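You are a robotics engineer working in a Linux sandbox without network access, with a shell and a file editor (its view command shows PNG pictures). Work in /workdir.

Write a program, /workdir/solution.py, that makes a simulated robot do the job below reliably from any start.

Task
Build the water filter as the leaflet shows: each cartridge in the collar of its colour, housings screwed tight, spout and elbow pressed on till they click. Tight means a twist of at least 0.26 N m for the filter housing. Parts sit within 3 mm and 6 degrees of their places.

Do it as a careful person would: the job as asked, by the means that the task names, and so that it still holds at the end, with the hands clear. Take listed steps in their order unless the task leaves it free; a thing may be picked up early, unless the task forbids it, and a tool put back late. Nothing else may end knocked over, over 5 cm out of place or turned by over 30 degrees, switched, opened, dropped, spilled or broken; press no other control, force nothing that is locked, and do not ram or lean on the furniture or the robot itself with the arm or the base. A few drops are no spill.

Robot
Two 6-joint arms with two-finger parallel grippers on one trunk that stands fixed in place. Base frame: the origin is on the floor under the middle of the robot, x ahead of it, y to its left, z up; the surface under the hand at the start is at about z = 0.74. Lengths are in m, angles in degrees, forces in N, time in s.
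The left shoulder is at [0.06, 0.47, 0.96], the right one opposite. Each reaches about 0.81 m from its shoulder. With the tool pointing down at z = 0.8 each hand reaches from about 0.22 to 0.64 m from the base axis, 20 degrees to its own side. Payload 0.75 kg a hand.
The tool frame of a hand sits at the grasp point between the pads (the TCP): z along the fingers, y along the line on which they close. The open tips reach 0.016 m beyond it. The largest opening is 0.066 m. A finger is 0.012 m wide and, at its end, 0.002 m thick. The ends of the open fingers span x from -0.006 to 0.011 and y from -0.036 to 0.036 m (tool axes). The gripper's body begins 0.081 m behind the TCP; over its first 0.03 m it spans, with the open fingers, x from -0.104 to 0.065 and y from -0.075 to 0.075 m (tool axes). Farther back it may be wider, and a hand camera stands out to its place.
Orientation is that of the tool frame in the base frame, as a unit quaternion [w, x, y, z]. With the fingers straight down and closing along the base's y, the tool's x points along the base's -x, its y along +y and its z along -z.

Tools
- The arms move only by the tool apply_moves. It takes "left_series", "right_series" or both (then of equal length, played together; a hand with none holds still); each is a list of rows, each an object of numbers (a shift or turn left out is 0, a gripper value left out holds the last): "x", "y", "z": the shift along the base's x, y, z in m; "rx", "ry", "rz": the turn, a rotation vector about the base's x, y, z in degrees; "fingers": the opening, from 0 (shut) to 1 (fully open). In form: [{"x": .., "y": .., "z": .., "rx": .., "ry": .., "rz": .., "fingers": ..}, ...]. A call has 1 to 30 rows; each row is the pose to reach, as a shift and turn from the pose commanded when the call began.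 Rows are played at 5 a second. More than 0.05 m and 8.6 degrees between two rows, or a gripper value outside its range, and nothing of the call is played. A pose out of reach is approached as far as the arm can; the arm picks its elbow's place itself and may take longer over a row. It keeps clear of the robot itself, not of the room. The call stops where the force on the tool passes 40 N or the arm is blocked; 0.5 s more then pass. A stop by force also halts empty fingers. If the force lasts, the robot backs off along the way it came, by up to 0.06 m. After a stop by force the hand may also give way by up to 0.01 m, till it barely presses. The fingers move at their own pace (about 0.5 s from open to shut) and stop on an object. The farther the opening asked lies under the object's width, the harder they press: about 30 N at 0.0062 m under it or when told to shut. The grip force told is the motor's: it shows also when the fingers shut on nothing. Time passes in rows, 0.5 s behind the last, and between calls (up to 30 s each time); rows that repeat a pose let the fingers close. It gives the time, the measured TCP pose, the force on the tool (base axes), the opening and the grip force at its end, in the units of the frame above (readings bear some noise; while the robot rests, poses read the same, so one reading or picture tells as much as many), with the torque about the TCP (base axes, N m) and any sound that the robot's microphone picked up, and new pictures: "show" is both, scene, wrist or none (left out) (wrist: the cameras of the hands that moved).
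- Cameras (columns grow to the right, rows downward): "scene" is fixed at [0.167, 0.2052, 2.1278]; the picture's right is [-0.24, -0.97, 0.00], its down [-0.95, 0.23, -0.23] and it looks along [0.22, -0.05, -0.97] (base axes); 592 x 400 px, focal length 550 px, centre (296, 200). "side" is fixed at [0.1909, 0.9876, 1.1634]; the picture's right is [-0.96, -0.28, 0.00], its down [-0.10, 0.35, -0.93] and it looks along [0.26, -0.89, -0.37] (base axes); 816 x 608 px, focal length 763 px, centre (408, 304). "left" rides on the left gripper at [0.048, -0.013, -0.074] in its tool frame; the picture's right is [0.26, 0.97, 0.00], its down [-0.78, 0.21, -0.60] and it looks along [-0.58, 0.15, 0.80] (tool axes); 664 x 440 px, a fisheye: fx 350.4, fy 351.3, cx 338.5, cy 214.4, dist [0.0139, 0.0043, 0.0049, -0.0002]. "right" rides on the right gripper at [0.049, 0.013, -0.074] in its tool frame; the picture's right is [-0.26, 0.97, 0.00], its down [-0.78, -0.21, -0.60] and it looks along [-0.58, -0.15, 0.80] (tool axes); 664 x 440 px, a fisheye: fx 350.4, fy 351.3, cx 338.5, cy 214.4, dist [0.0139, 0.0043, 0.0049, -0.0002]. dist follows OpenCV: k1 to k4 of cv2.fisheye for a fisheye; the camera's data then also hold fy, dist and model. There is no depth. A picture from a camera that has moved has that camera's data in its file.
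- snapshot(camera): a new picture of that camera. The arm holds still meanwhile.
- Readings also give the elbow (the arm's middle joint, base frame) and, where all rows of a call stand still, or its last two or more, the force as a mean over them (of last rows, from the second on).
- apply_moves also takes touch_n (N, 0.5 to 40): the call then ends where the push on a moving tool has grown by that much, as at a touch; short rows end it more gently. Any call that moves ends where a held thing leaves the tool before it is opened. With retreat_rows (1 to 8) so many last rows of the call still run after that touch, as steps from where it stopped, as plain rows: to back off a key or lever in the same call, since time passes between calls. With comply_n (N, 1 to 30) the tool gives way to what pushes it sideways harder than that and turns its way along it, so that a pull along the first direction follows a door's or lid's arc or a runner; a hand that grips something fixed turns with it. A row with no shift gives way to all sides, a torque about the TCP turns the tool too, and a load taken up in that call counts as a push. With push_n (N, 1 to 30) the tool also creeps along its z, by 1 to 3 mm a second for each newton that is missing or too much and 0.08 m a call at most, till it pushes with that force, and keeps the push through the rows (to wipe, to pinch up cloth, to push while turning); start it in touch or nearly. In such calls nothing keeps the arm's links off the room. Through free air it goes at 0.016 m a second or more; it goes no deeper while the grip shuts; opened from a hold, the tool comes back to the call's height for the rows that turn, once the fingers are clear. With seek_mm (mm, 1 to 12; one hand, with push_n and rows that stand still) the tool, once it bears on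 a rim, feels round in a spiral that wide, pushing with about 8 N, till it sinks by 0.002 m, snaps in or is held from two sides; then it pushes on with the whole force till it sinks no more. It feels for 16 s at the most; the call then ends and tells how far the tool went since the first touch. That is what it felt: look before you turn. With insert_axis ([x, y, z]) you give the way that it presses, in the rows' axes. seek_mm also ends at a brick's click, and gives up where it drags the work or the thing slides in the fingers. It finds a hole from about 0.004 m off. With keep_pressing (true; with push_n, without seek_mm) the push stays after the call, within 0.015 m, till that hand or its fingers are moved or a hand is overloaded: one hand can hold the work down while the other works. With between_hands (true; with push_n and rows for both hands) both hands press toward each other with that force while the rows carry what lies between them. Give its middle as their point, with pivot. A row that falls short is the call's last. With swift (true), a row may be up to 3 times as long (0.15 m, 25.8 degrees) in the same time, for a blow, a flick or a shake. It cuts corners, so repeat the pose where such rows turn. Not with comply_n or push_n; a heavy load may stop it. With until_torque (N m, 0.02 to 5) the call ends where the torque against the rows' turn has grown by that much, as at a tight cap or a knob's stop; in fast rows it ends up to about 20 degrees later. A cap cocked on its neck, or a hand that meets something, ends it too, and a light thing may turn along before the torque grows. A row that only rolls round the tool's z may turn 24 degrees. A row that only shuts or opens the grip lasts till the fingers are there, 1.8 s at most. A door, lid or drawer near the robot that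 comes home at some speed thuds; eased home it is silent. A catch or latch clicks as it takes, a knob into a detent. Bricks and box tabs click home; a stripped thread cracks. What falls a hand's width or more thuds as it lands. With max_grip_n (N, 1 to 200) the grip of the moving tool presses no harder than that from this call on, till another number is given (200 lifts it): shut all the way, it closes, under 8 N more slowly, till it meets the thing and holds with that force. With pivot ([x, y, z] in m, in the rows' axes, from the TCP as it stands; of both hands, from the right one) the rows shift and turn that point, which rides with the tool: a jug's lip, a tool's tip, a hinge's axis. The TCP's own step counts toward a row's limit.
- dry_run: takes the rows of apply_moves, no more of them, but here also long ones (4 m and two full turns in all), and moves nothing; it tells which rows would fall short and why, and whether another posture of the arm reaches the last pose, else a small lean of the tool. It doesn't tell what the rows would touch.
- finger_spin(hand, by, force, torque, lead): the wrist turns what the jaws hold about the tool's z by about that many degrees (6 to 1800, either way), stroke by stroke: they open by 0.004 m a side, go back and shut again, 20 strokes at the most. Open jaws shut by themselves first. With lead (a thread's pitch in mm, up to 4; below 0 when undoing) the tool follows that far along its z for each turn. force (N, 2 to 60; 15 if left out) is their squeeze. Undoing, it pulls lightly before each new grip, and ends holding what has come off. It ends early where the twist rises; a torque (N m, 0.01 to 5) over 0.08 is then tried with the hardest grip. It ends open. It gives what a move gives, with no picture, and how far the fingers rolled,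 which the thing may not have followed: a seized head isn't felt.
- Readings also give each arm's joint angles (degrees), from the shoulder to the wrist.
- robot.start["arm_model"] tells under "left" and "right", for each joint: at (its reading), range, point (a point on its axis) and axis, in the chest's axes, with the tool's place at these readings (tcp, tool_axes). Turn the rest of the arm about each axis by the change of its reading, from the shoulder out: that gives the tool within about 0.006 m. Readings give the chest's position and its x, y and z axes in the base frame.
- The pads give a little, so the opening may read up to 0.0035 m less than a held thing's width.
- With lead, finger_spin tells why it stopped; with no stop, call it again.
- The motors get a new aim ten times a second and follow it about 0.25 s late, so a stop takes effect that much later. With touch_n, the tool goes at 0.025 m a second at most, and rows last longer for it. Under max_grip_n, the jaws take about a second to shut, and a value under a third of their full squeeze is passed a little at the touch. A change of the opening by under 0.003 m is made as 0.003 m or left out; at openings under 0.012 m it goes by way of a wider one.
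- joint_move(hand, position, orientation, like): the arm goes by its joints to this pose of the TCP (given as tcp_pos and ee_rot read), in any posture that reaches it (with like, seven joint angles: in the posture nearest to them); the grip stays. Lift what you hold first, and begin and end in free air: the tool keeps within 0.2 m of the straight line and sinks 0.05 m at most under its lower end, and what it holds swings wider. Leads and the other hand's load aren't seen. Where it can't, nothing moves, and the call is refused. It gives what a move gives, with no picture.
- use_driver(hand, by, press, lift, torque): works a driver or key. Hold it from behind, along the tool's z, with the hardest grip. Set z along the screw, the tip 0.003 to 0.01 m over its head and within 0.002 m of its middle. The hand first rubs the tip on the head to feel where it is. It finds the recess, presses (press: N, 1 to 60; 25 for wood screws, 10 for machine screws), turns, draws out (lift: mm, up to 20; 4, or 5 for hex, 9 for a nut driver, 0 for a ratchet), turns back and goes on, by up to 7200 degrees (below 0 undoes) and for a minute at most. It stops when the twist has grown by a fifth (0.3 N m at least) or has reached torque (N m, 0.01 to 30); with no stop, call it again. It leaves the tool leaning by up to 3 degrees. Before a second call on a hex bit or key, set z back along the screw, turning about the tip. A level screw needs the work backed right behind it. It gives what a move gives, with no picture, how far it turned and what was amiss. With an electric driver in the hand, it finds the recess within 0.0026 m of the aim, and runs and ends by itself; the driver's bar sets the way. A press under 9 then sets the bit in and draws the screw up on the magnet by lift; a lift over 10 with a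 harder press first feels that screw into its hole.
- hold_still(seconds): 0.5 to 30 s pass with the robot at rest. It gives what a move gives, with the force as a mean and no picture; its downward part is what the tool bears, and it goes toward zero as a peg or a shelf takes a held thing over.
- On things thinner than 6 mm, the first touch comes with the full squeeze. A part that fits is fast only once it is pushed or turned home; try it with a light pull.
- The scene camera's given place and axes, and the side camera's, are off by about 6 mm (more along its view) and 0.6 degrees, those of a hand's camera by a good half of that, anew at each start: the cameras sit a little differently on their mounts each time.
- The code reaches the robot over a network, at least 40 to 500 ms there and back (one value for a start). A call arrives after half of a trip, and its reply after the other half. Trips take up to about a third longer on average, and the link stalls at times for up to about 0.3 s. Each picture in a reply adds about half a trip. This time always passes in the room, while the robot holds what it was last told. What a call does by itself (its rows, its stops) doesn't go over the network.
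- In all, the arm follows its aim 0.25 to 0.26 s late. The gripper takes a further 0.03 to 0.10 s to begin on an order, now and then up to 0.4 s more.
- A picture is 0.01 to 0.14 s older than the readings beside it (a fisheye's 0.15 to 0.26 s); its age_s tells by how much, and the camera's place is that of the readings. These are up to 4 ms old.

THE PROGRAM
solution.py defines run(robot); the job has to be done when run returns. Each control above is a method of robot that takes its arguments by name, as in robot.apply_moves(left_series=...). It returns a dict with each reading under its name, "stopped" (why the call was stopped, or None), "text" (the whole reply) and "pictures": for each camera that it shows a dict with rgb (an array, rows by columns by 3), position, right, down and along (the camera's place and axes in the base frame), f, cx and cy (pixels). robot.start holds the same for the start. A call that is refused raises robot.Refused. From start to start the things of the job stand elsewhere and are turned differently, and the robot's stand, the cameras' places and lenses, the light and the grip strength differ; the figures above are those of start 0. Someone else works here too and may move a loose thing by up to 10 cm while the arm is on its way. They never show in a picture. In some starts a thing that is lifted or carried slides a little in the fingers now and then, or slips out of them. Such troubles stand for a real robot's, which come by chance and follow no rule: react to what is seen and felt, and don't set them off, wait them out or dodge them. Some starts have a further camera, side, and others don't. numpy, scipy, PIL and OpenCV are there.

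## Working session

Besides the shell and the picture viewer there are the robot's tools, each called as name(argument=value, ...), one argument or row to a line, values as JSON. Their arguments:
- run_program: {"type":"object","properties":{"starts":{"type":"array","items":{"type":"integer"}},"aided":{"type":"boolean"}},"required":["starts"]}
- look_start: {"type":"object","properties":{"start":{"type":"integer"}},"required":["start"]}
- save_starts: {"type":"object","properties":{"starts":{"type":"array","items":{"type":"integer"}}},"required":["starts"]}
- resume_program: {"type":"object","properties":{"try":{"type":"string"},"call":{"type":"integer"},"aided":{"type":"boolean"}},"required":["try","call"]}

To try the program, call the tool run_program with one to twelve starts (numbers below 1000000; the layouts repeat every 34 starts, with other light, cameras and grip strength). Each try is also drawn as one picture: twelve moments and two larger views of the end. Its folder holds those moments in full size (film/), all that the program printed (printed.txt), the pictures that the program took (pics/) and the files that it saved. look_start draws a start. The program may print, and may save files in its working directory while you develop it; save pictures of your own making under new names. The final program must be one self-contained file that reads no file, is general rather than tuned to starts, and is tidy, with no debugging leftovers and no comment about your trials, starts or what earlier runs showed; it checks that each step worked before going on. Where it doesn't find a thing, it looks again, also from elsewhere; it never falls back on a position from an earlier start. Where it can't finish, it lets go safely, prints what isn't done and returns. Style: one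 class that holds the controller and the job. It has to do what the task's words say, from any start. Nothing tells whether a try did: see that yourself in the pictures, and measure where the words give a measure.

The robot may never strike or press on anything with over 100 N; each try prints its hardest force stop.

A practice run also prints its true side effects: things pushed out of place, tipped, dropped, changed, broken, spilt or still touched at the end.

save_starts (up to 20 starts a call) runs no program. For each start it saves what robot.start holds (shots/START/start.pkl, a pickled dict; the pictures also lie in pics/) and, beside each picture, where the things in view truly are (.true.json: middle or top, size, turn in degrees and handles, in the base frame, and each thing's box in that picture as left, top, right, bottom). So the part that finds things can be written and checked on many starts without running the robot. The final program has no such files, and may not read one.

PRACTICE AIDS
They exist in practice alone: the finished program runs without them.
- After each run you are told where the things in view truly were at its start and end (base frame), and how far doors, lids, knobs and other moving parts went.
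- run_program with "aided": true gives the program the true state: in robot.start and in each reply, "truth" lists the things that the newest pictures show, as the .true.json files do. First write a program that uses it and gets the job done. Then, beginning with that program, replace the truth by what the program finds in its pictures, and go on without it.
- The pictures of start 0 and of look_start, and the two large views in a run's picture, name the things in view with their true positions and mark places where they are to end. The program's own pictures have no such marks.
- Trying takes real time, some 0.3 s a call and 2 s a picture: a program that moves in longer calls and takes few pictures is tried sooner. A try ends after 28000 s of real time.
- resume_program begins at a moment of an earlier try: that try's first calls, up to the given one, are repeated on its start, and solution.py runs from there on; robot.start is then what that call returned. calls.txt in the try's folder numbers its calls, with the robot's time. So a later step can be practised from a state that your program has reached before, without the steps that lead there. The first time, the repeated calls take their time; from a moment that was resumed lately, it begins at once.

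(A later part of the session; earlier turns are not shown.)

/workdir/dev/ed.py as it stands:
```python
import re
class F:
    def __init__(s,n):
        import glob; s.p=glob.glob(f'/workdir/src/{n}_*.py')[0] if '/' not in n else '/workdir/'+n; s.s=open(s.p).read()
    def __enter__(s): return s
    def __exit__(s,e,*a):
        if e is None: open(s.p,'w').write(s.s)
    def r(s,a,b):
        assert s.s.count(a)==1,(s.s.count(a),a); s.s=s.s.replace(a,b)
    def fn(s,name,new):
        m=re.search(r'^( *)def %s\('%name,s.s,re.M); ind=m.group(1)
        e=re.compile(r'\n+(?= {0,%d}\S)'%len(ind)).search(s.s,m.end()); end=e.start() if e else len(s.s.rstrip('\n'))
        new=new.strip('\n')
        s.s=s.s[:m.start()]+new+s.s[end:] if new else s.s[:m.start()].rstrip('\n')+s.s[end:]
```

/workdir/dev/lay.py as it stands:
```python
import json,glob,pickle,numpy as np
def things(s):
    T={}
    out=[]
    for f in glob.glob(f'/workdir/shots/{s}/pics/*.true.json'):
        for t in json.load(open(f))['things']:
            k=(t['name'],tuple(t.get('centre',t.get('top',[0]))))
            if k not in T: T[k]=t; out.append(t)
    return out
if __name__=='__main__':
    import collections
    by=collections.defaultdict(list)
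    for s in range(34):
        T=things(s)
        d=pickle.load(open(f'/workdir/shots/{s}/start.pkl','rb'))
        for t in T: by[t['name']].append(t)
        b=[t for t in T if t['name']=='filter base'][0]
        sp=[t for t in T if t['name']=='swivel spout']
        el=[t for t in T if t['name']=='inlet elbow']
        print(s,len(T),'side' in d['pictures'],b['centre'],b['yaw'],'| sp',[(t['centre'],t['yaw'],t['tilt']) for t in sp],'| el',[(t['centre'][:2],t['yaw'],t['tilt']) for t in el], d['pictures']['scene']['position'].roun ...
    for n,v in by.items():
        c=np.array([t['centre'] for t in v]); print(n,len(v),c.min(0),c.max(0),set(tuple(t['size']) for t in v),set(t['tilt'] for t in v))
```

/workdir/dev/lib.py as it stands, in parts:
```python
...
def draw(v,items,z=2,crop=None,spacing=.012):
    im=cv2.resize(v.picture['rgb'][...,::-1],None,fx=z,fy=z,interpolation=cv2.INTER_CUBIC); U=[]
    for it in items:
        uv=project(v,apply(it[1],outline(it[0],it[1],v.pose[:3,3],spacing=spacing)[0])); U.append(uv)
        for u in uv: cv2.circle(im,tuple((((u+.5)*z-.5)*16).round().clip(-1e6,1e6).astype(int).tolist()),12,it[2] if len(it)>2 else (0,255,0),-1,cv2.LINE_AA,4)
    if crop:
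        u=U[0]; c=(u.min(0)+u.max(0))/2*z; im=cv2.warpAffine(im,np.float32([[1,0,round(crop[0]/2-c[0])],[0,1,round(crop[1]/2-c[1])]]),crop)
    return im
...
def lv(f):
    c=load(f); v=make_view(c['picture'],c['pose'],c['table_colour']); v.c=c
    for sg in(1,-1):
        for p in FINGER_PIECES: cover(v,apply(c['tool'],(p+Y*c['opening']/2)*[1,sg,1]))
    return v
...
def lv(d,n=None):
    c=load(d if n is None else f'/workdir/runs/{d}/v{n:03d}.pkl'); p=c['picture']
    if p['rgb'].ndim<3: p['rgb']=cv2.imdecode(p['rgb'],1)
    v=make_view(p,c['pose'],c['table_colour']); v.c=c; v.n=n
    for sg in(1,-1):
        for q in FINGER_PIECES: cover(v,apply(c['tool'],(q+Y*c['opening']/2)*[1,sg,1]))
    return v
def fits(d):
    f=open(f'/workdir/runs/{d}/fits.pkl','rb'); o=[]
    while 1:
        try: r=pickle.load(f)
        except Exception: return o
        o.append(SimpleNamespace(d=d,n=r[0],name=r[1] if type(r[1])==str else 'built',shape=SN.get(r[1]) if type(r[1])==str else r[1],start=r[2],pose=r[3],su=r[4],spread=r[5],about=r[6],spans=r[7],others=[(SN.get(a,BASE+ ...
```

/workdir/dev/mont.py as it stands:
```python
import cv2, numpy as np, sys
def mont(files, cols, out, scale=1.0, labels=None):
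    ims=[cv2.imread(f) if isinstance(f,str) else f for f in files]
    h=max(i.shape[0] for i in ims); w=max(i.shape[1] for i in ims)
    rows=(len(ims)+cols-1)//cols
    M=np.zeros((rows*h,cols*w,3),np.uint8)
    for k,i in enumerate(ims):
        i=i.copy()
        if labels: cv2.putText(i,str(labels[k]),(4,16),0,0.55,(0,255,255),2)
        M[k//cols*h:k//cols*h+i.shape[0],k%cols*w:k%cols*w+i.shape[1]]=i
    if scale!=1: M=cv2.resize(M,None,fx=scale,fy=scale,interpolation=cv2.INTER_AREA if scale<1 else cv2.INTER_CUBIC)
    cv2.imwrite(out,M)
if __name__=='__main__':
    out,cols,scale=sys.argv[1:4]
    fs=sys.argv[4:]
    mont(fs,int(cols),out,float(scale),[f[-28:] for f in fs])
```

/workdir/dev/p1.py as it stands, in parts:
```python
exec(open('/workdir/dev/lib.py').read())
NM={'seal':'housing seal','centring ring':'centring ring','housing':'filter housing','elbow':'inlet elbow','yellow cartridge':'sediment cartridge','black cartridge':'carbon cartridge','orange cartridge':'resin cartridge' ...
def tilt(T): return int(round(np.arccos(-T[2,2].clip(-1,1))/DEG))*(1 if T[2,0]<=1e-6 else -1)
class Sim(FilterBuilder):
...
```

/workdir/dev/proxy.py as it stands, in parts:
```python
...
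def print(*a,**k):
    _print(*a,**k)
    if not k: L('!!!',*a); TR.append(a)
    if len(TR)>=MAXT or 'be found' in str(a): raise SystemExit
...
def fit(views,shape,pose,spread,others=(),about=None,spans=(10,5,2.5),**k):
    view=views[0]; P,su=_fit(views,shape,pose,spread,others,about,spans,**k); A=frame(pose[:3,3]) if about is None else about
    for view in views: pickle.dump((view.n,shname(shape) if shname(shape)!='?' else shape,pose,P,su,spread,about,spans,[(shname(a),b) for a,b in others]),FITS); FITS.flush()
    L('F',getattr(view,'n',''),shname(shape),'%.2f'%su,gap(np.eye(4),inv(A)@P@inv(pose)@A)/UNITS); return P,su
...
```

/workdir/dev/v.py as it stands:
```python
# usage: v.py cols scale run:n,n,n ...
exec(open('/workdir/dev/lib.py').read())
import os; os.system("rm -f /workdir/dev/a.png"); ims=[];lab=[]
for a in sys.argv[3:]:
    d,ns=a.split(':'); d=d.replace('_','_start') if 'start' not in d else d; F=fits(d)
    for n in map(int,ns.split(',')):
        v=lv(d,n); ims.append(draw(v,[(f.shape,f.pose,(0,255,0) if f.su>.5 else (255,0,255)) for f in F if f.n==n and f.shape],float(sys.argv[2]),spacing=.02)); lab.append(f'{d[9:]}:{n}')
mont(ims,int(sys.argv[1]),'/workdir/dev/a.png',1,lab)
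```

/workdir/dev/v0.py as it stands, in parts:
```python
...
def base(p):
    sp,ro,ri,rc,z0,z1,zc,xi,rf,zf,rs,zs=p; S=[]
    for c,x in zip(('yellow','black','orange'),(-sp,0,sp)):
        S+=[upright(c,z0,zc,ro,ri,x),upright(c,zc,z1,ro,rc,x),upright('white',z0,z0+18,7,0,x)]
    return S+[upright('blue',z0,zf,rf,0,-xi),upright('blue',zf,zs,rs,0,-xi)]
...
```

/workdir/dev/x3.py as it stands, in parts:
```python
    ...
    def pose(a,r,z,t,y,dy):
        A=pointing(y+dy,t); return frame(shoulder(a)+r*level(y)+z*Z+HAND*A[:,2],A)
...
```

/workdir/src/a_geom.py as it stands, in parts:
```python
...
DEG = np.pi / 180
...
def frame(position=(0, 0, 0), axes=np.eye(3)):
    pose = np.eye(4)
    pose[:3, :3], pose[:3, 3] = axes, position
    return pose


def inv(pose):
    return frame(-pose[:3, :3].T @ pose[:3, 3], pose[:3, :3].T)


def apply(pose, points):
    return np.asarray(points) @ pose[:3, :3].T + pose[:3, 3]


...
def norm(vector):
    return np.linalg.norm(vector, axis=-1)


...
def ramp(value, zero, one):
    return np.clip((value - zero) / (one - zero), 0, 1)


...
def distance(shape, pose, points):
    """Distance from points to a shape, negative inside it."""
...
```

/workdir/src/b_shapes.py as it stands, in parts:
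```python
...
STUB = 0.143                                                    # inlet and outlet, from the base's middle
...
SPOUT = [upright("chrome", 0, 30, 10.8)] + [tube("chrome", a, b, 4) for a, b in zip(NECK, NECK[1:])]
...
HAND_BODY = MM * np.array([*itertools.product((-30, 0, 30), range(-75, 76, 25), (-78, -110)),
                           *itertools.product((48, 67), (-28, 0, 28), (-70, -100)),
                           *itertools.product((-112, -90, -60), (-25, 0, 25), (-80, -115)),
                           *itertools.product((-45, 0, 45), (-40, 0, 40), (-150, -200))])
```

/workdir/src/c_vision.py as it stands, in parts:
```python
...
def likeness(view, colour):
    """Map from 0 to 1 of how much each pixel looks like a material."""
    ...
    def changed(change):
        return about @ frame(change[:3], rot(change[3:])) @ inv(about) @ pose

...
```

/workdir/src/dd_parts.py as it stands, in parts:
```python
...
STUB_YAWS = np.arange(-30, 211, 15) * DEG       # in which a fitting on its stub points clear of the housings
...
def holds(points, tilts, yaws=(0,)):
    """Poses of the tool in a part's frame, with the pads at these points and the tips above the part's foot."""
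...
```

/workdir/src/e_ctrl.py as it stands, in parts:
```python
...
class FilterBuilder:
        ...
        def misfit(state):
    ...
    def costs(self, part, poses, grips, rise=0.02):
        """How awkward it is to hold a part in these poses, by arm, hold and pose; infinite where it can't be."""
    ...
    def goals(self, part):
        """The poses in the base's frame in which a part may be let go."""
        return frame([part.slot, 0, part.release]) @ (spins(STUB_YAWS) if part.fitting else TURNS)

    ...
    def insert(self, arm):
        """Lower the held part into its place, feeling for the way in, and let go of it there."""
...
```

View /workdir/dev/a.png

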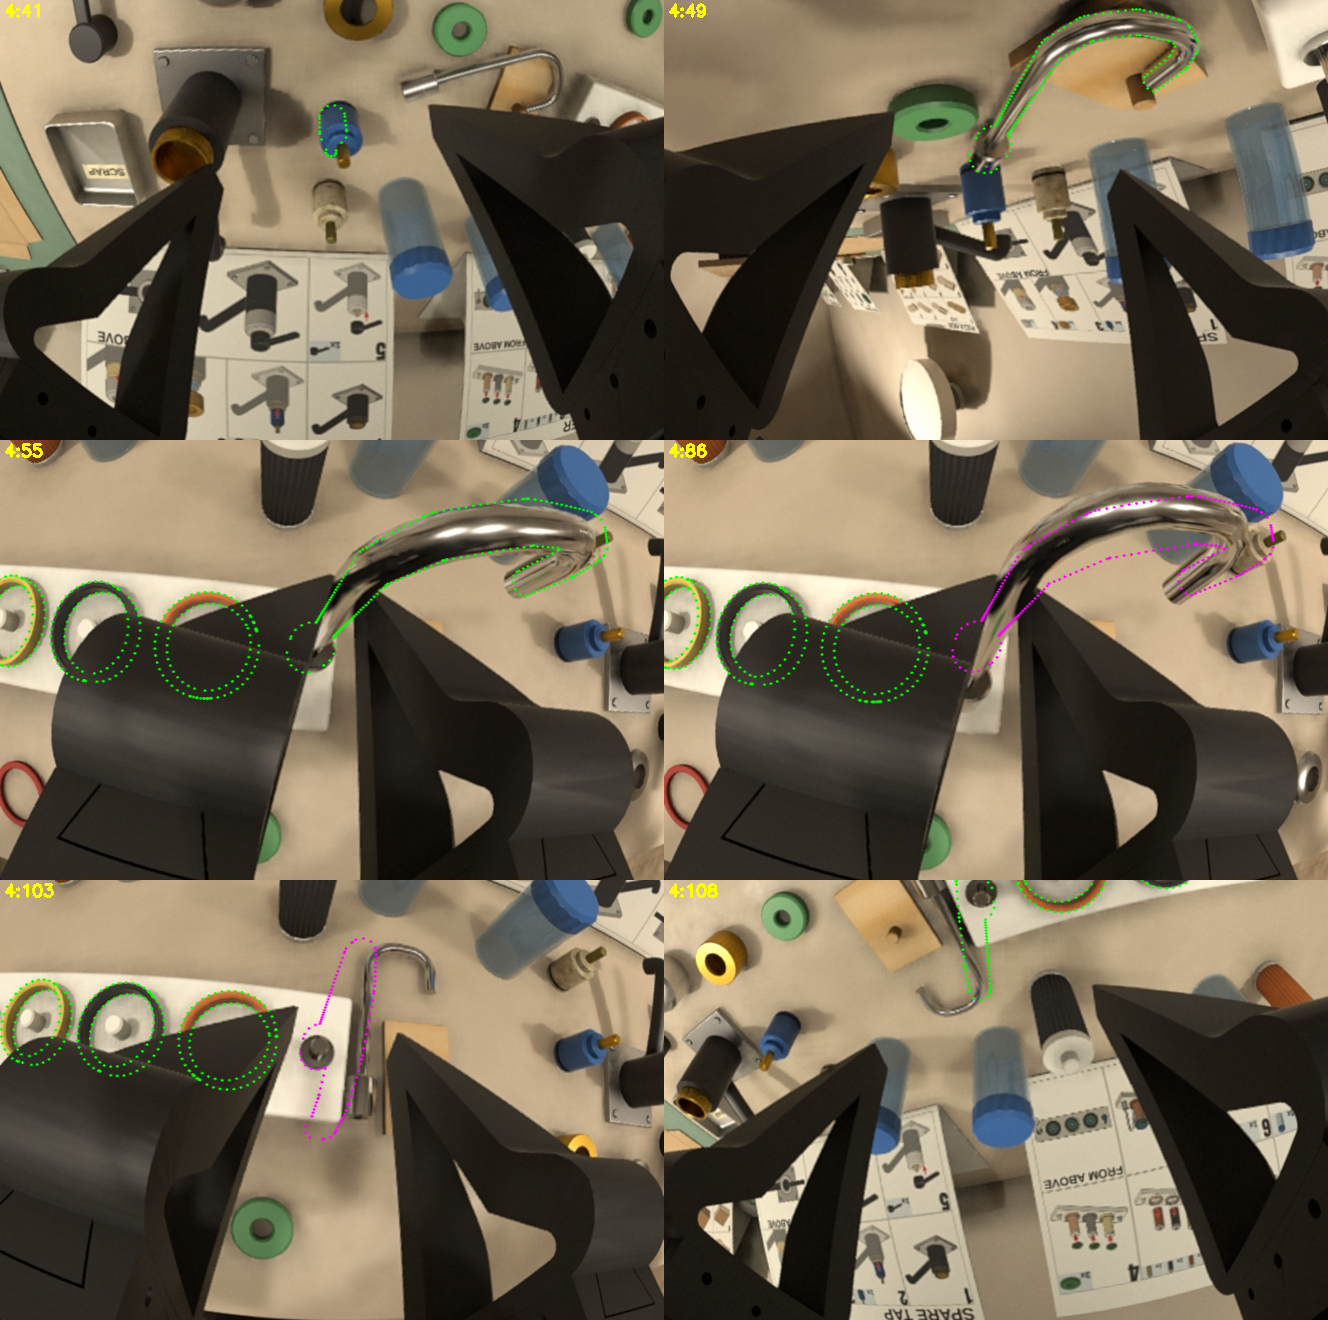

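```bash
cd /workdir && awk '/^c\[19[2-9]\]/||/^c\[22[2-7]\]|^c\[23[0-9]\]|^c\[24/||/^c\[21[1-9]\]|^c\[22[01]\]/' runs/029_start5/log.txt | grep -v "snap [lr]" | cut -c1-110; python3 dev/v.py 2 1 029_5:203,210,219,234,245,200
```

```text
c[24] l 8 t72 3.2s [275.8 273.8 947.2] F [4. -5. 1.] Mz 0.07 w66.0/0
c[192] l 1 t440 0.6s [441.8 38.5 915.1] F [-2. 3. 3.] Mz -0.03 w28.1/0
c[193] l 1 200 t441 1.1s [442.2 38.9 914.5] F [-5. 7. 1.] Mz -0.04 w8.8/26
c[194] l 5 t443 2.5s [442.1 39.2 914.7] F [10. -16. 0.] Mz 0.12 w8.8/25
c[195] l 2 t444 1.4s [441.9 40.2 914.4] F [9. -12. 6.] Mz 0.01 w8.8/25
c[196] l 2 t445 1.5s [445.9 39.2 912.9] F [-3. 4. 10.] Mz 0.07 w8.8/25 ** heard: snap
c[197] l 2 t446 0.8s [442.3 41.7 914.2] F [7. -8. -1.] Mz 0.08 w27.8/0
c[198] l 1 200 t447 1.1s [442.3 41.6 914.4] F [8. -9. -2.] Mz 0.04 w27.8/0
c[199] l 5 t448 1.4s [431.5 41. 962.4] F [0. 0. -4.] Mz 0.13 w27.8/0
c[211] l 4 t472 2.4s [446.3 320.1 823.6] F [2. -1. 3.] Mz 0.01 w21.8/25
c[212] l 1 t473 1.2s [444.7 323.3 821.3] F [2. -2. 3.] Mz 0.02 w21.8/25
c[213] l 5 t475 2.3s [446.1 322.8 811. ] F [0. -1. 3.] Mz 0.02 w21.8/25
c[214] l 3 t476 1.8s [446.4 323.2 803.1] F [3. -2. 5.] Mz -0.08 w21.8/25
c[215] l 1 200 t477 1.0s [444.3 323.5 801.4] F [1. 1. 1.] Mz -0.07 w37.7/0
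c[216] l 5 t478 1.4s [437.8 335.1 852.6] F [9. -3. -3.] Mz -0.02 w37.7/0
c[218] l 13 t482 2.5s [433.5 356.7 842.1] F [2. -0. 4.] Mz -0.01 w65.8/0
c[220] l 1 200 t484 1.6s [433.3 356.7 841.8] F [2. -1. 2.] Mz 0.13 w37.7/0
c[221] l 6 t486 1.4s [447.6 332.7 804.6] F [-4. 1. 4.] Mz -0.02 w37.7/0
c[222] l 1 t486 1.1s [448.6 331.5 805.2] F [-2. 0. 4.] Mz 0.01 w37.7/0
c[223] l 1 t487 0.9s [447.4 330.9 802.9] F [-6. 1. 3.] Mz 0.01 w37.7/0
c[224] l 1 200 t488 1.6s [447.8 330.6 802.9] F [-2. 2. 3.] Mz -0.02 w22.1/25
c[225] l 6 t490 3.2s [445.6 330.8 802.4] F [6. 0. -5.] Mz 0.01 w21.8/25
c[226] l 1 200 t491 1.1s [445.4 330.8 802.9] F [5. -1. -7.] Mz 0.03 w38.0/0
c[227] l 5 t492 1.4s [424.7 348.8 844.9] F [8. -2. -5.] Mz 0.06 w38.0/0
c[231] l 12 t500 2.4s [372.2 336.2 954.1] F [1. 1. 4.] Mz -0.08 w65.8/0
c[233] l 20 t505 5.1s [420.7 357.2 838.4] F [2. -1. 4.] Mz 0.08 w65.8/0
c[235] l 1 200 t507 1.2s [420.7 357.4 838.1] F [1. -0. 4.] Mz 0.08 w38.0/0
c[236] l 6 t509 1.4s [443.7 339.3 800.7] F [-5. 1. 6.] Mz 0.03 w38.0/0
c[237] l 1 t510 0.9s [443.5 336.2 801.6] F [-6. 1. 2.] Mz 0.04 w38.0/0
c[238] l 1 200 t510 1.2s [444.3 335.5 802.2] F [-4. 3. 6.] Mz -0.02 w21.8/25
c[239] l 4 t512 2.3s [444.6 334.5 801.7] F [6. 1. -6.] Mz -0.04 w21.8/25
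c[240] l 2 t513 1.9s [444.1 334.4 801.1] F [-2. 1. 11.] Mz 0.03 w21.8/25
c[241] l 2 t514 2.0s [444.3 334.6 800.1] F [-6. 4. 14.] Mz -0.04 w21.8/25 ** heard: snap
c[242] l 2 t515 1.1s [441.3 333.8 794.4] F [3. -0. -7.] Mz 0.0 w37.7/0
c[243] l 1 200 t516 0.7s [441.3 333.7 794.5] F [5. -1. -7.] Mz -0.01 w37.7/0
c[244] l 5 t517 1.4s [413. 349.7 833.7] F [7. -2. -6.] Mz -0.06 w37.7/0
c[246] l 30 t524 5.4s [257.8 695.7 1079.6] F [-4. -6. -5.] Mz -0.12 w37.7/0
c[247] l 1 t525 1.2s [257.5 695.9 1080.5] F [-4. -6. -5.] Mz -0.08 w37.7/0
```

View /workdir/dev/a.png

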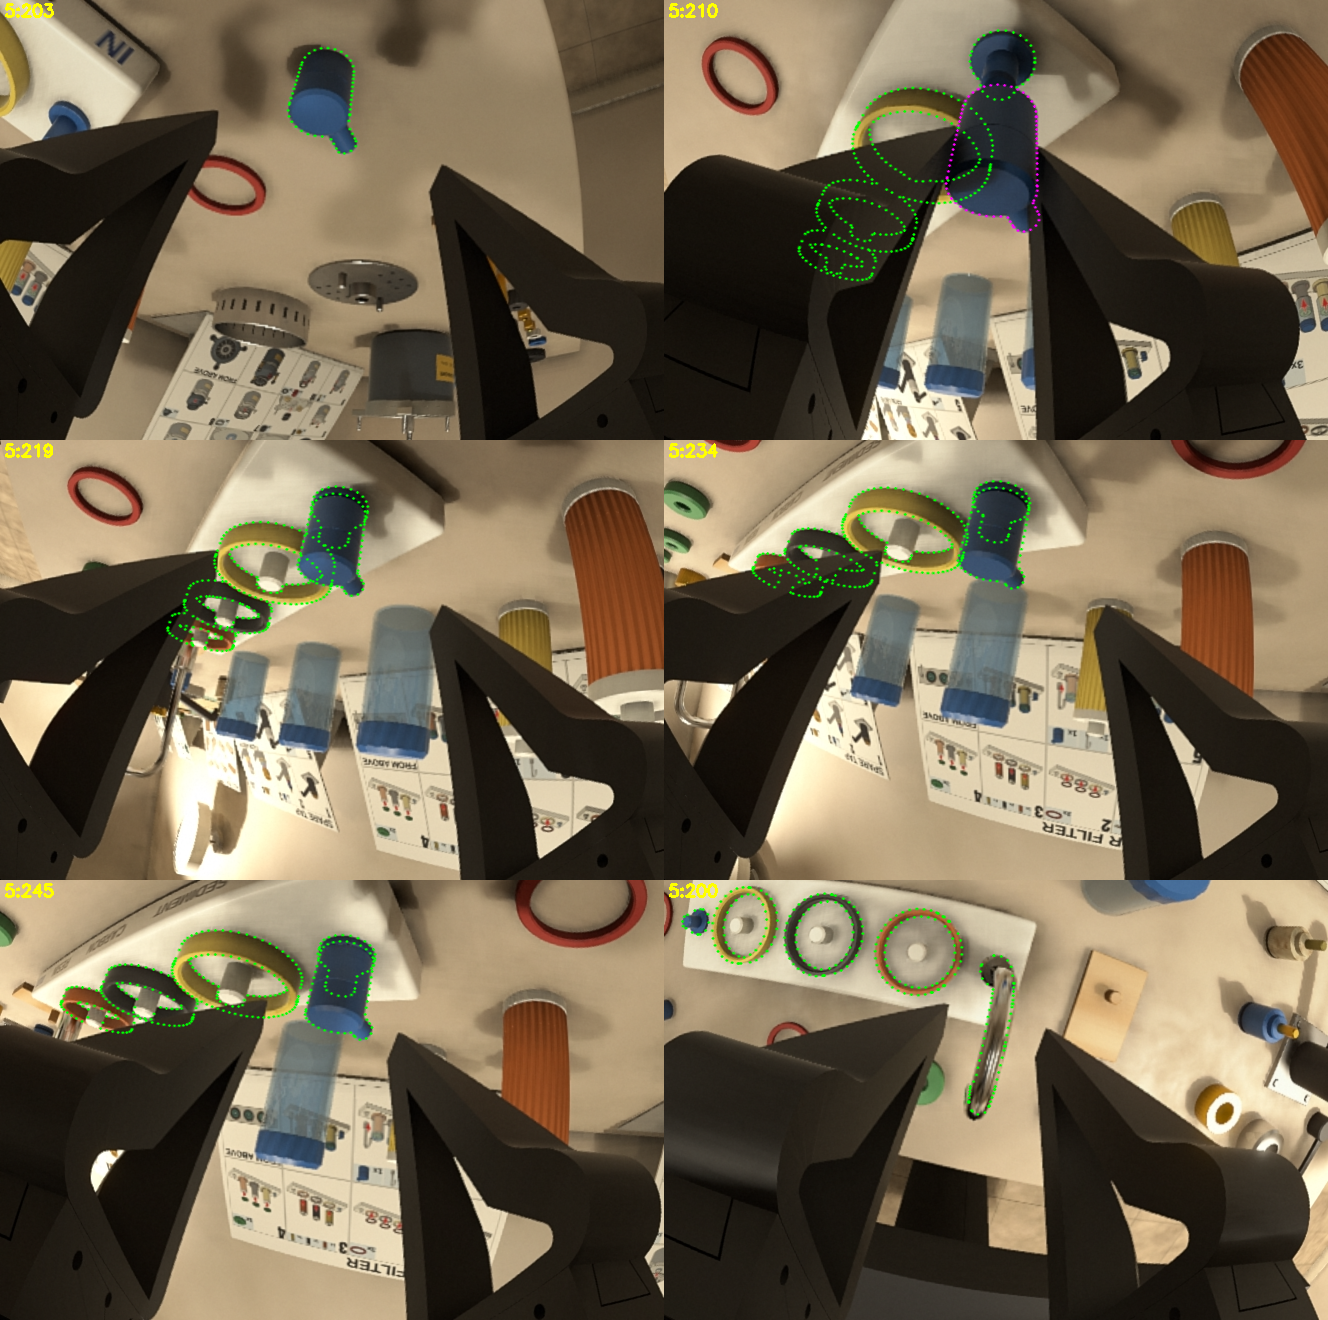

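```bash
cd /workdir && for d in runs/022*; do awk '/TAKE spout/{n=0} /^F .* spout/{n++} END{print n}' $d/log.txt; done; cat > dev/p2.py <<'E'
exec(open('/workdir/dev/p1.py').read().split("if __name__")[0])
for n in map(int,sys.argv[1:]):
    s=Sim(n,0); p=s.parts[-2]
    for q in s.parts[:-2]: q.pose=s.base@frame([q.slot,0,q.seat])
    print(n,(apply(s.base,[STUB,0,0])[:2]*1e3).round(),end=' ')
    for z in (21,44):
        H=np.array(holds([(0,0,z)],(45,52,57,62,68,75),(0,180)))
        H=np.array([g for g in H if distance(SPOUT,inv(g),HAND_BODY).min()>.008])
        c=s.costs(p,s.base@s.goals(p),H,.029)
        print('| z',z,end=': ')
        for k in range(len(STUB_YAWS)):
            m=c[...,k]; a,h=np.unravel_index(m.argmin(),m.shape)
            if m.min()<9 and k<10: print(f'{STUB_YAWS[k]/DEG:.0f}{"lr"[a]}{tilt(H[h])}:{m.min():.1f}',end=' ')
    print()
E
python3 dev/p2.py 0 1 2 3 4 5 6 7 8 9 10 11 12 13
```

```text
2
6
2
0 [503.  17.] | z 21: -30r57:2.4 -15r52:1.6 0r52:1.5 90r62:2.4 105l52:1.5 | z 44: -30r45:1.0 -15r45:1.1 0r45:1.1 15r45:1.1 90r-57:2.0 105r45:1.1 
1 [394. -72.] | z 21: -30r52:2.8 -15r52:2.2 0r52:1.8 15r52:1.7 30r52:1.6 45r52:1.5 90r52:4.5 105r52:2.8 | z 44: -30r-52:2.4 -15r-45:1.4 0r-45:1.2 15r-45:1.2 30r-45:1.1 45r-45:1.0 60r-45:1.0 90l52:4.2 105r45:1.4 
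2 [464. -39.] | z 21: -30r52:2.3 -15r52:1.8 0r52:1.7 15r52:1.6 30r52:1.5 90l62:2.4 105r52:1.8 | z 44: -30r45:1.3 -15r45:1.2 0r-45:1.2 15r-45:1.1 30r-45:1.1 90l-57:2.0 105r-45:1.2 
3 [431.   9.] | z 21: -15r52:2.1 0r52:1.8 15r52:1.6 30r52:1.5 90l57:2.8 105l52:1.6 | z 44: -15r45:1.2 0r45:1.2 15r-45:1.2 30r-45:1.1 45r-45:1.1 90l-57:2.1 105l-45:1.1 
4 [453. -33.] | z 21: -30r52:2.4 -15r52:1.9 0r52:1.7 15r52:1.6 30r52:1.5 90l57:2.5 105r52:1.8 | z 44: -30r-52:2.1 -15r45:1.3 0r-45:1.2 15r-45:1.1 30r-45:1.1 90l-57:2.0 105r-45:1.2 
5 [450.  35.] | z 21: -15r52:1.7 0r52:1.6 15r52:1.5 90r57:2.5 105l52:1.6 | z 44: -30r62:3.2 -15r45:1.1 0r45:1.1 15r45:1.1 90r-57:2.0 105l-45:1.1 
6 [503. -33.] | z 21: -30r52:2.0 -15r52:1.7 0r52:1.6 15r52:1.5 90l62:2.4 105r52:1.7 | z 44: -30r45:1.1 -15r45:1.2 0r45:1.2 15r-45:1.1 90l-57:2.0 105r45:1.2 
7 [453. -33.] | z 21: -30r52:2.4 -15r52:1.9 0r52:1.7 15r52:1.6 30r52:1.5 90l57:2.5 105r52:1.8 | z 44: -30r-52:2.1 -15r45:1.3 0r-45:1.2 15r-45:1.1 30r-45:1.1 90l-57:2.0 105r-45:1.2 
8 [414.  28.] | z 21: -15r52:2.1 0r52:1.8 15r52:1.6 30r52:1.5 90l52:3.6 105l52:1.9 | z 44: -15r45:1.2 0r45:1.2 15r-45:1.2 30r-45:1.1 90l-57:2.7 105l-45:1.1 
9 [459.  23.] | z 21: -15r52:1.8 0r52:1.6 15r52:1.5 90r62:2.4 105l52:1.5 | z 44: -15r45:1.1 0r45:1.1 15r45:1.1 30r-45:1.1 90r-57:2.0 105l-45:1.1 
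10 [453. -83.] | z 21: -30r52:2.5 -15r52:2.0 0r52:1.7 15r52:1.6 30r52:1.5 45r52:1.5 90r62:2.7 105r52:2.0 | z 44: -30r-45:1.5 -15r-45:1.3 0r-45:1.2 15r-45:1.1 30r-45:1.1 45r-45:1.0 90r-57:2.1 105r-45:1.3 
11 [441. -49.] | z 21: -15r52:2.1 0r52:1.8 15r52:1.6 30r52:1.6 45r52:1.5 90r62:2.6 105r52:1.8 | z 44: -15r-45:1.3 0r-45:1.2 15r-45:1.2 30r-45:1.1 45r-45:1.1 90l-57:2.0 105r-45:1.2 
12 [ 421. -121.] | z 21: -30r52:2.4 -15r52:2.0 0r52:1.8 15r52:1.6 30r52:1.6 45r52:1.5 90r57:3.0 105r52:2.3 | z 44: -30r-45:1.6 -15r-45:1.3 0r-45:1.2 15r-45:1.1 30r-45:1.1 45r-45:1.0 60r-45:1.0 90r-57:2.4 105r-45:1.5 
13 [453. -33.] | z 21: -30r52:2.4 -15r52:1.9 0r52:1.7 15r52:1.6 30r52:1.5 90l57:2.5 105r52:1.8 | z 44: -30r-52:2.1 -15r45:1.3 0r-45:1.2 15r-45:1.1 30r-45:1.1 90l-57:2.0 105r-45:1.2 
```

```bash
cd /workdir && cat > dev/t32.py <<'E'
import glob,re,collections
A=collections.defaultdict(list);B=collections.defaultdict(list)
for f in sorted(glob.glob('/workdir/runs/02[2-9]*/log.txt')+glob.glob('/workdir/runs/0[3-9]*/log.txt')):
    L=open(f).read().split('\n')
    for i,l in enumerate(L):
        if l.startswith('FOUND') and L[i-1].startswith('F '): w=L[i-1].split(); A[w[2]].append(w[3][1:])
        if l.startswith('F ') and L[i-1].startswith('S ') and any(x.startswith('TAKE') for x in L[i-6:i]): w=l.split(); B[w[2]].append(w[3][1:])
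for k in A: print(k,*sorted(A[k])[:12],'| pick',*sorted(B[k])[:12])
E
python3 dev/t32.py; grep -E "^[SF] [0-9]+ spout" runs/029_start5/log.txt | cut -c1-60 | tail -28 | paste - - ; grep -B3 "housing isn't where" runs/022_start3/log.txt | cut -c1-100; grep -B4 "spout isn't where" runs/022_start1/log.txt | cut -c1-100;  grep -B4 "spout has sh" runs/022_start3/log.txt | cut -c1-100
```

```text
seal .00 .00 .00 .00 .00 .00 .00 .00 .00 .00 .00 .00 | pick .00 .00 .68 .89 .92 .94 .95 .96 .97
ring .00 .00 .00 .00 .00 .00 .82 .88 .88 .95 .95 .96 | pick .64 .67 .81 .84 .86 .92 .94 .97 .98
housing .81 .83 .84 .85 .85 .86 .86 .86 .90 .91 .92 .92 | pick .51 .62 .63 .68 .74 .75 .77 .78 .79 .90 .91 .92
orange .95 .95 .96 .97 .97 .98 | pick .80 .94 .97
black .95 .96 .97 .97 .98 .99 | pick .89 .94 .98
yellow .78 .91 .95 .95 .96 .96 .97 | pick .86 .87 .90 .96
elbow .56 .56 .56 .58 .60 .60 .69 .89 .93 | pick .23 .29 .34 .37 .52 .54 .59 .64
spout .52 .60 .62 .63 .63 .67 .77 | pick .48 .49 .49 .62 .62 .67 .68 .68 .70 .71 .71
F 72 spout 0.72 [-0.3 0.2 0. 0.3 1.4 -0.4]	F 78 spout 0.70 [-0.7 0. -0.6 0.1 1.4 0.1]
F 83 spout 0.78 [-0.3 0. 0. -0.3 1.7 -0.1]	F 93 spout 0.70 [-0.5 0.2 0.1 0. 1.9 -0.2]
S 101 spout 0.29 [451. 37.] 1.1s	F 101 spout 0.52 [0.1 0.1 -0.2 -0.1 0.4 2.1]
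S 106 spout 0.30 [452. 37.] 0.6s	F 106 spout 0.58 [0.2 -0.3 0.1 -0.2 -0.1 -0.1]
S 108 spout 0.48 [452. 37.] 0.5s	F 108 spout 0.74 [-0.1 -0.1 0.3 -0.3 1.4 1.5]
S 117 spout 0.39 [452. 37.] 0.6s	F 117 spout 0.77 [0.1 0. 0.1 -0.7 -1.2 3.9]
S 121 spout 0.20 [452. 36.] 0.5s	F 121 spout 0.65 [-1. 0.4 -0.3 1.9 0.4 -0.1]
S 134 spout 0.36 [451. 36.] 0.7s	F 134 spout 0.45 [0.1 -0.1 -0.1 -0.4 -0.4 -3.5]
S 136 spout 0.29 [451. 36.] 0.7s	F 136 spout 0.49 [0.3 -1. -0.3 -0.3 -1. 0.2]
S 156 spout 0.30 [451. 36.] 0.6s	F 156 spout 0.53 [0.1 0. 0.1 -0.8 0.2 -1.3]
S 161 spout 0.22 [453. 36.] 0.6s	F 161 spout 0.58 [-1. 1.3 0. 0.7 -0.1 -2.8]
S 179 spout 0.32 [452. 37.] 0.6s	F 179 spout 0.56 [-0.5 -0. -0.3 -1.3 -0.2 0.9]
S 181 spout 0.53 [452. 37.] 0.5s	F 181 spout 0.68 [-0.7 0.5 -0.2 -2. 0.6 1.8]
S 200 spout 0.45 [452. 38.] 0.5s	F 200 spout 0.69 [0.4 0.4 0. -0.2 -0. 1.2]
c[244] snap left 1.5s
S 244 housing 0.55 [601. 147.] 0.0s
F 244 housing 0.51 [-3.3 -0.2 -0.2 0.1 -0.1 0.1]
!!! Trying again: the housing isn't where it was.
c[421] snap right 1.9s
S 421 spout 0.40 [538. -210.] 0.14 [560. -232.] 0.0s
F 421 spout 0.68 [1.1 0.9 -0.1 -0. -0. 0.4]
F 421 spout 0.47 [0.2 0.3 0.1 -0. -0. -0.9]
!!! Trying again: the spout isn't where it was.
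c[206] r 2 t388 1.6s [512.4 -147.3 809.8] F [2. 2. 3.] Mz 0.05 w65.9/0
c[207] snap right 1.9s
S 207 spout 0.75 [555. -55.] 0.0s
F 207 spout 0.70 [-0.1 1.2 -0.2 0. 0. 0.7]
!!! Trying again: the spout has shifted.
```

```bash
cd /workdir && cat > dev/vc.py <<'E'
# usage: vc.py cols zoom size name run:n,n ...  (crops round the last fit of that name)
exec(open('/workdir/dev/lib.py').read())
import os; os.system("rm -f /workdir/dev/a.png"); ims=[];lab=[]
for a in sys.argv[4:]:
    if ':' not in a: name=a; continue
    d,ns=a.split(':'); d=d.replace('_','_start'); F=fits(d)
    for n in map(int,ns.split(',')):
        v=lv(d,n); f=max([f for f in F if f.n==n and f.name==name],key=lambda f:f.su); ims.append(draw(v,[(f.shape,f.pose)],float(sys.argv[2]),(int(sys.argv[3]),)*2,spacing=.014)); lab.append(f'{d[9:]}:{n} {f.su:.2f}')
mont(ims,int(sys.argv[1]),'/workdir/dev/a.png',1,lab)
E
python3 dev/vc.py 4 2.5 300 elbow 022_1:44 022_2:21 029_5:203,230,234,245 022_3:42 housing 022_3:244
```

```text
(no output)
```

View /workdir/dev/a.png

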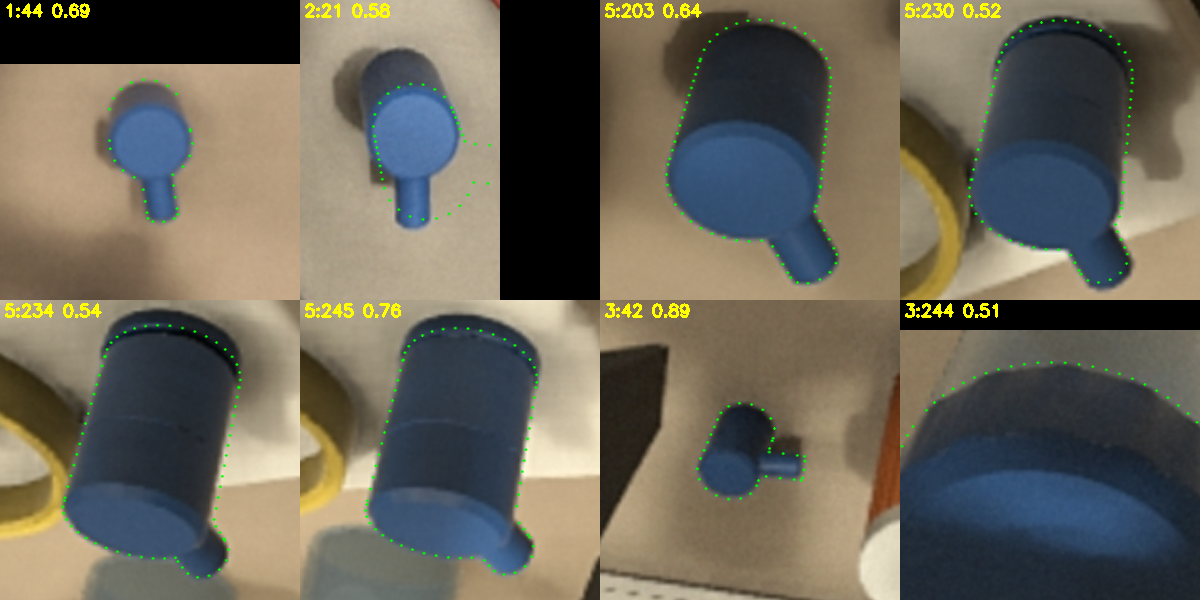

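```bash
cd /workdir && cat > dev/t33.py <<'E'
exec(open('/workdir/dev/lib.py').read())
import collections
R=collections.defaultdict(list); X_=[]
for d in ['022_start1','022_start2','022_start3','029_start4','029_start5','029_start6']:
    V={}
    for f in fits(d):
        if f.name not in sys.argv[1:]: continue
        if f.n not in V: V={f.n:lv(d,f.n)}
        v=V[f.n]; P,su=fit([v],f.shape,f.start,f.spread,f.others,f.about,f.spans)
        key=f.name+(' false' if f.name=='elbow' and f.start[1,3]<0 else '')
        R[key].append((f.su,su))
        if f.name=='housing' and abs(f.start[2,3]-.7745)<.006 and f.spans[0]==10:
            t=min([t for t in v.c['truth'] if t['name']=='filter housing'],key=lambda t:norm(np.array(t['centre'][:2])-P[:2,3]))
            X_.append(((f.pose[2,3]-v.c['base'][2,3]+.74-t['foot_top_z'][0])*1e3,(P[2,3]-v.c['base'][2,3]+.74-t['foot_top_z'][0])*1e3))
for k,a in R.items(): a=np.array(a); print(k,len(a),'old',np.percentile(a[:,0],[0,10,50,100]),'new',np.percentile(a[:,1],[0,10,50,100]))
if X_: print(np.mean(X_,0),np.std(X_,0))
print(np.array(R['elbow']).T)
E
python3 - <<'E'
import sys; sys.path.insert(0,'dev')
from ed import F
with F('c') as f:
    f.r("""            keep &= near.reshape(2, -1).min(0) > reach
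""","""            keep &= near.reshape(2, -1).min(0) > np.where(colours == piece.colour, 9, reach)
""")
    f.r("""* ramp(strength, 0.22, 0.62)
""","""* ramp(strength, 0.22, 0.62)
            found = (found + likeness(view, "glass")) / 2
""")
    f.r("""    return changed(state), (abs(misfit(state)) < 1.5).sum() / max(in_sight, 25)""","""    away = np.concatenate([norm(apply(pose, points) - view.pose[:3, 3]) for view, points, _, _ in marks])
    return changed(state), (abs(misfit(state)) < np.hypot(1.2, 0.2 / away)).sum() / max(in_sight, 25)""")
E
python3 dev/t33.py elbow housing
```

```text
housing 102 old [0.44 0.64 0.79 0.98] new [0.78 0.84 0.93 1.  ]
elbow false 21 old [0.   0.23 0.4  0.6 ] new [0.02 0.23 0.37 0.5 ]
elbow 13 old [0.42 0.52 0.64 0.93] new [0.56 0.86 0.97 1.  ]
[1.23 1.43] [0.71 0.78]
[[0.69 0.58 0.89 0.93 0.64 0.42 0.53 0.59 0.71 0.52 0.7  0.54 0.76]
 [0.89 0.56 0.95 0.95 0.97 0.86 0.98 1.   0.98 1.   0.97 1.   1.  ]]
```

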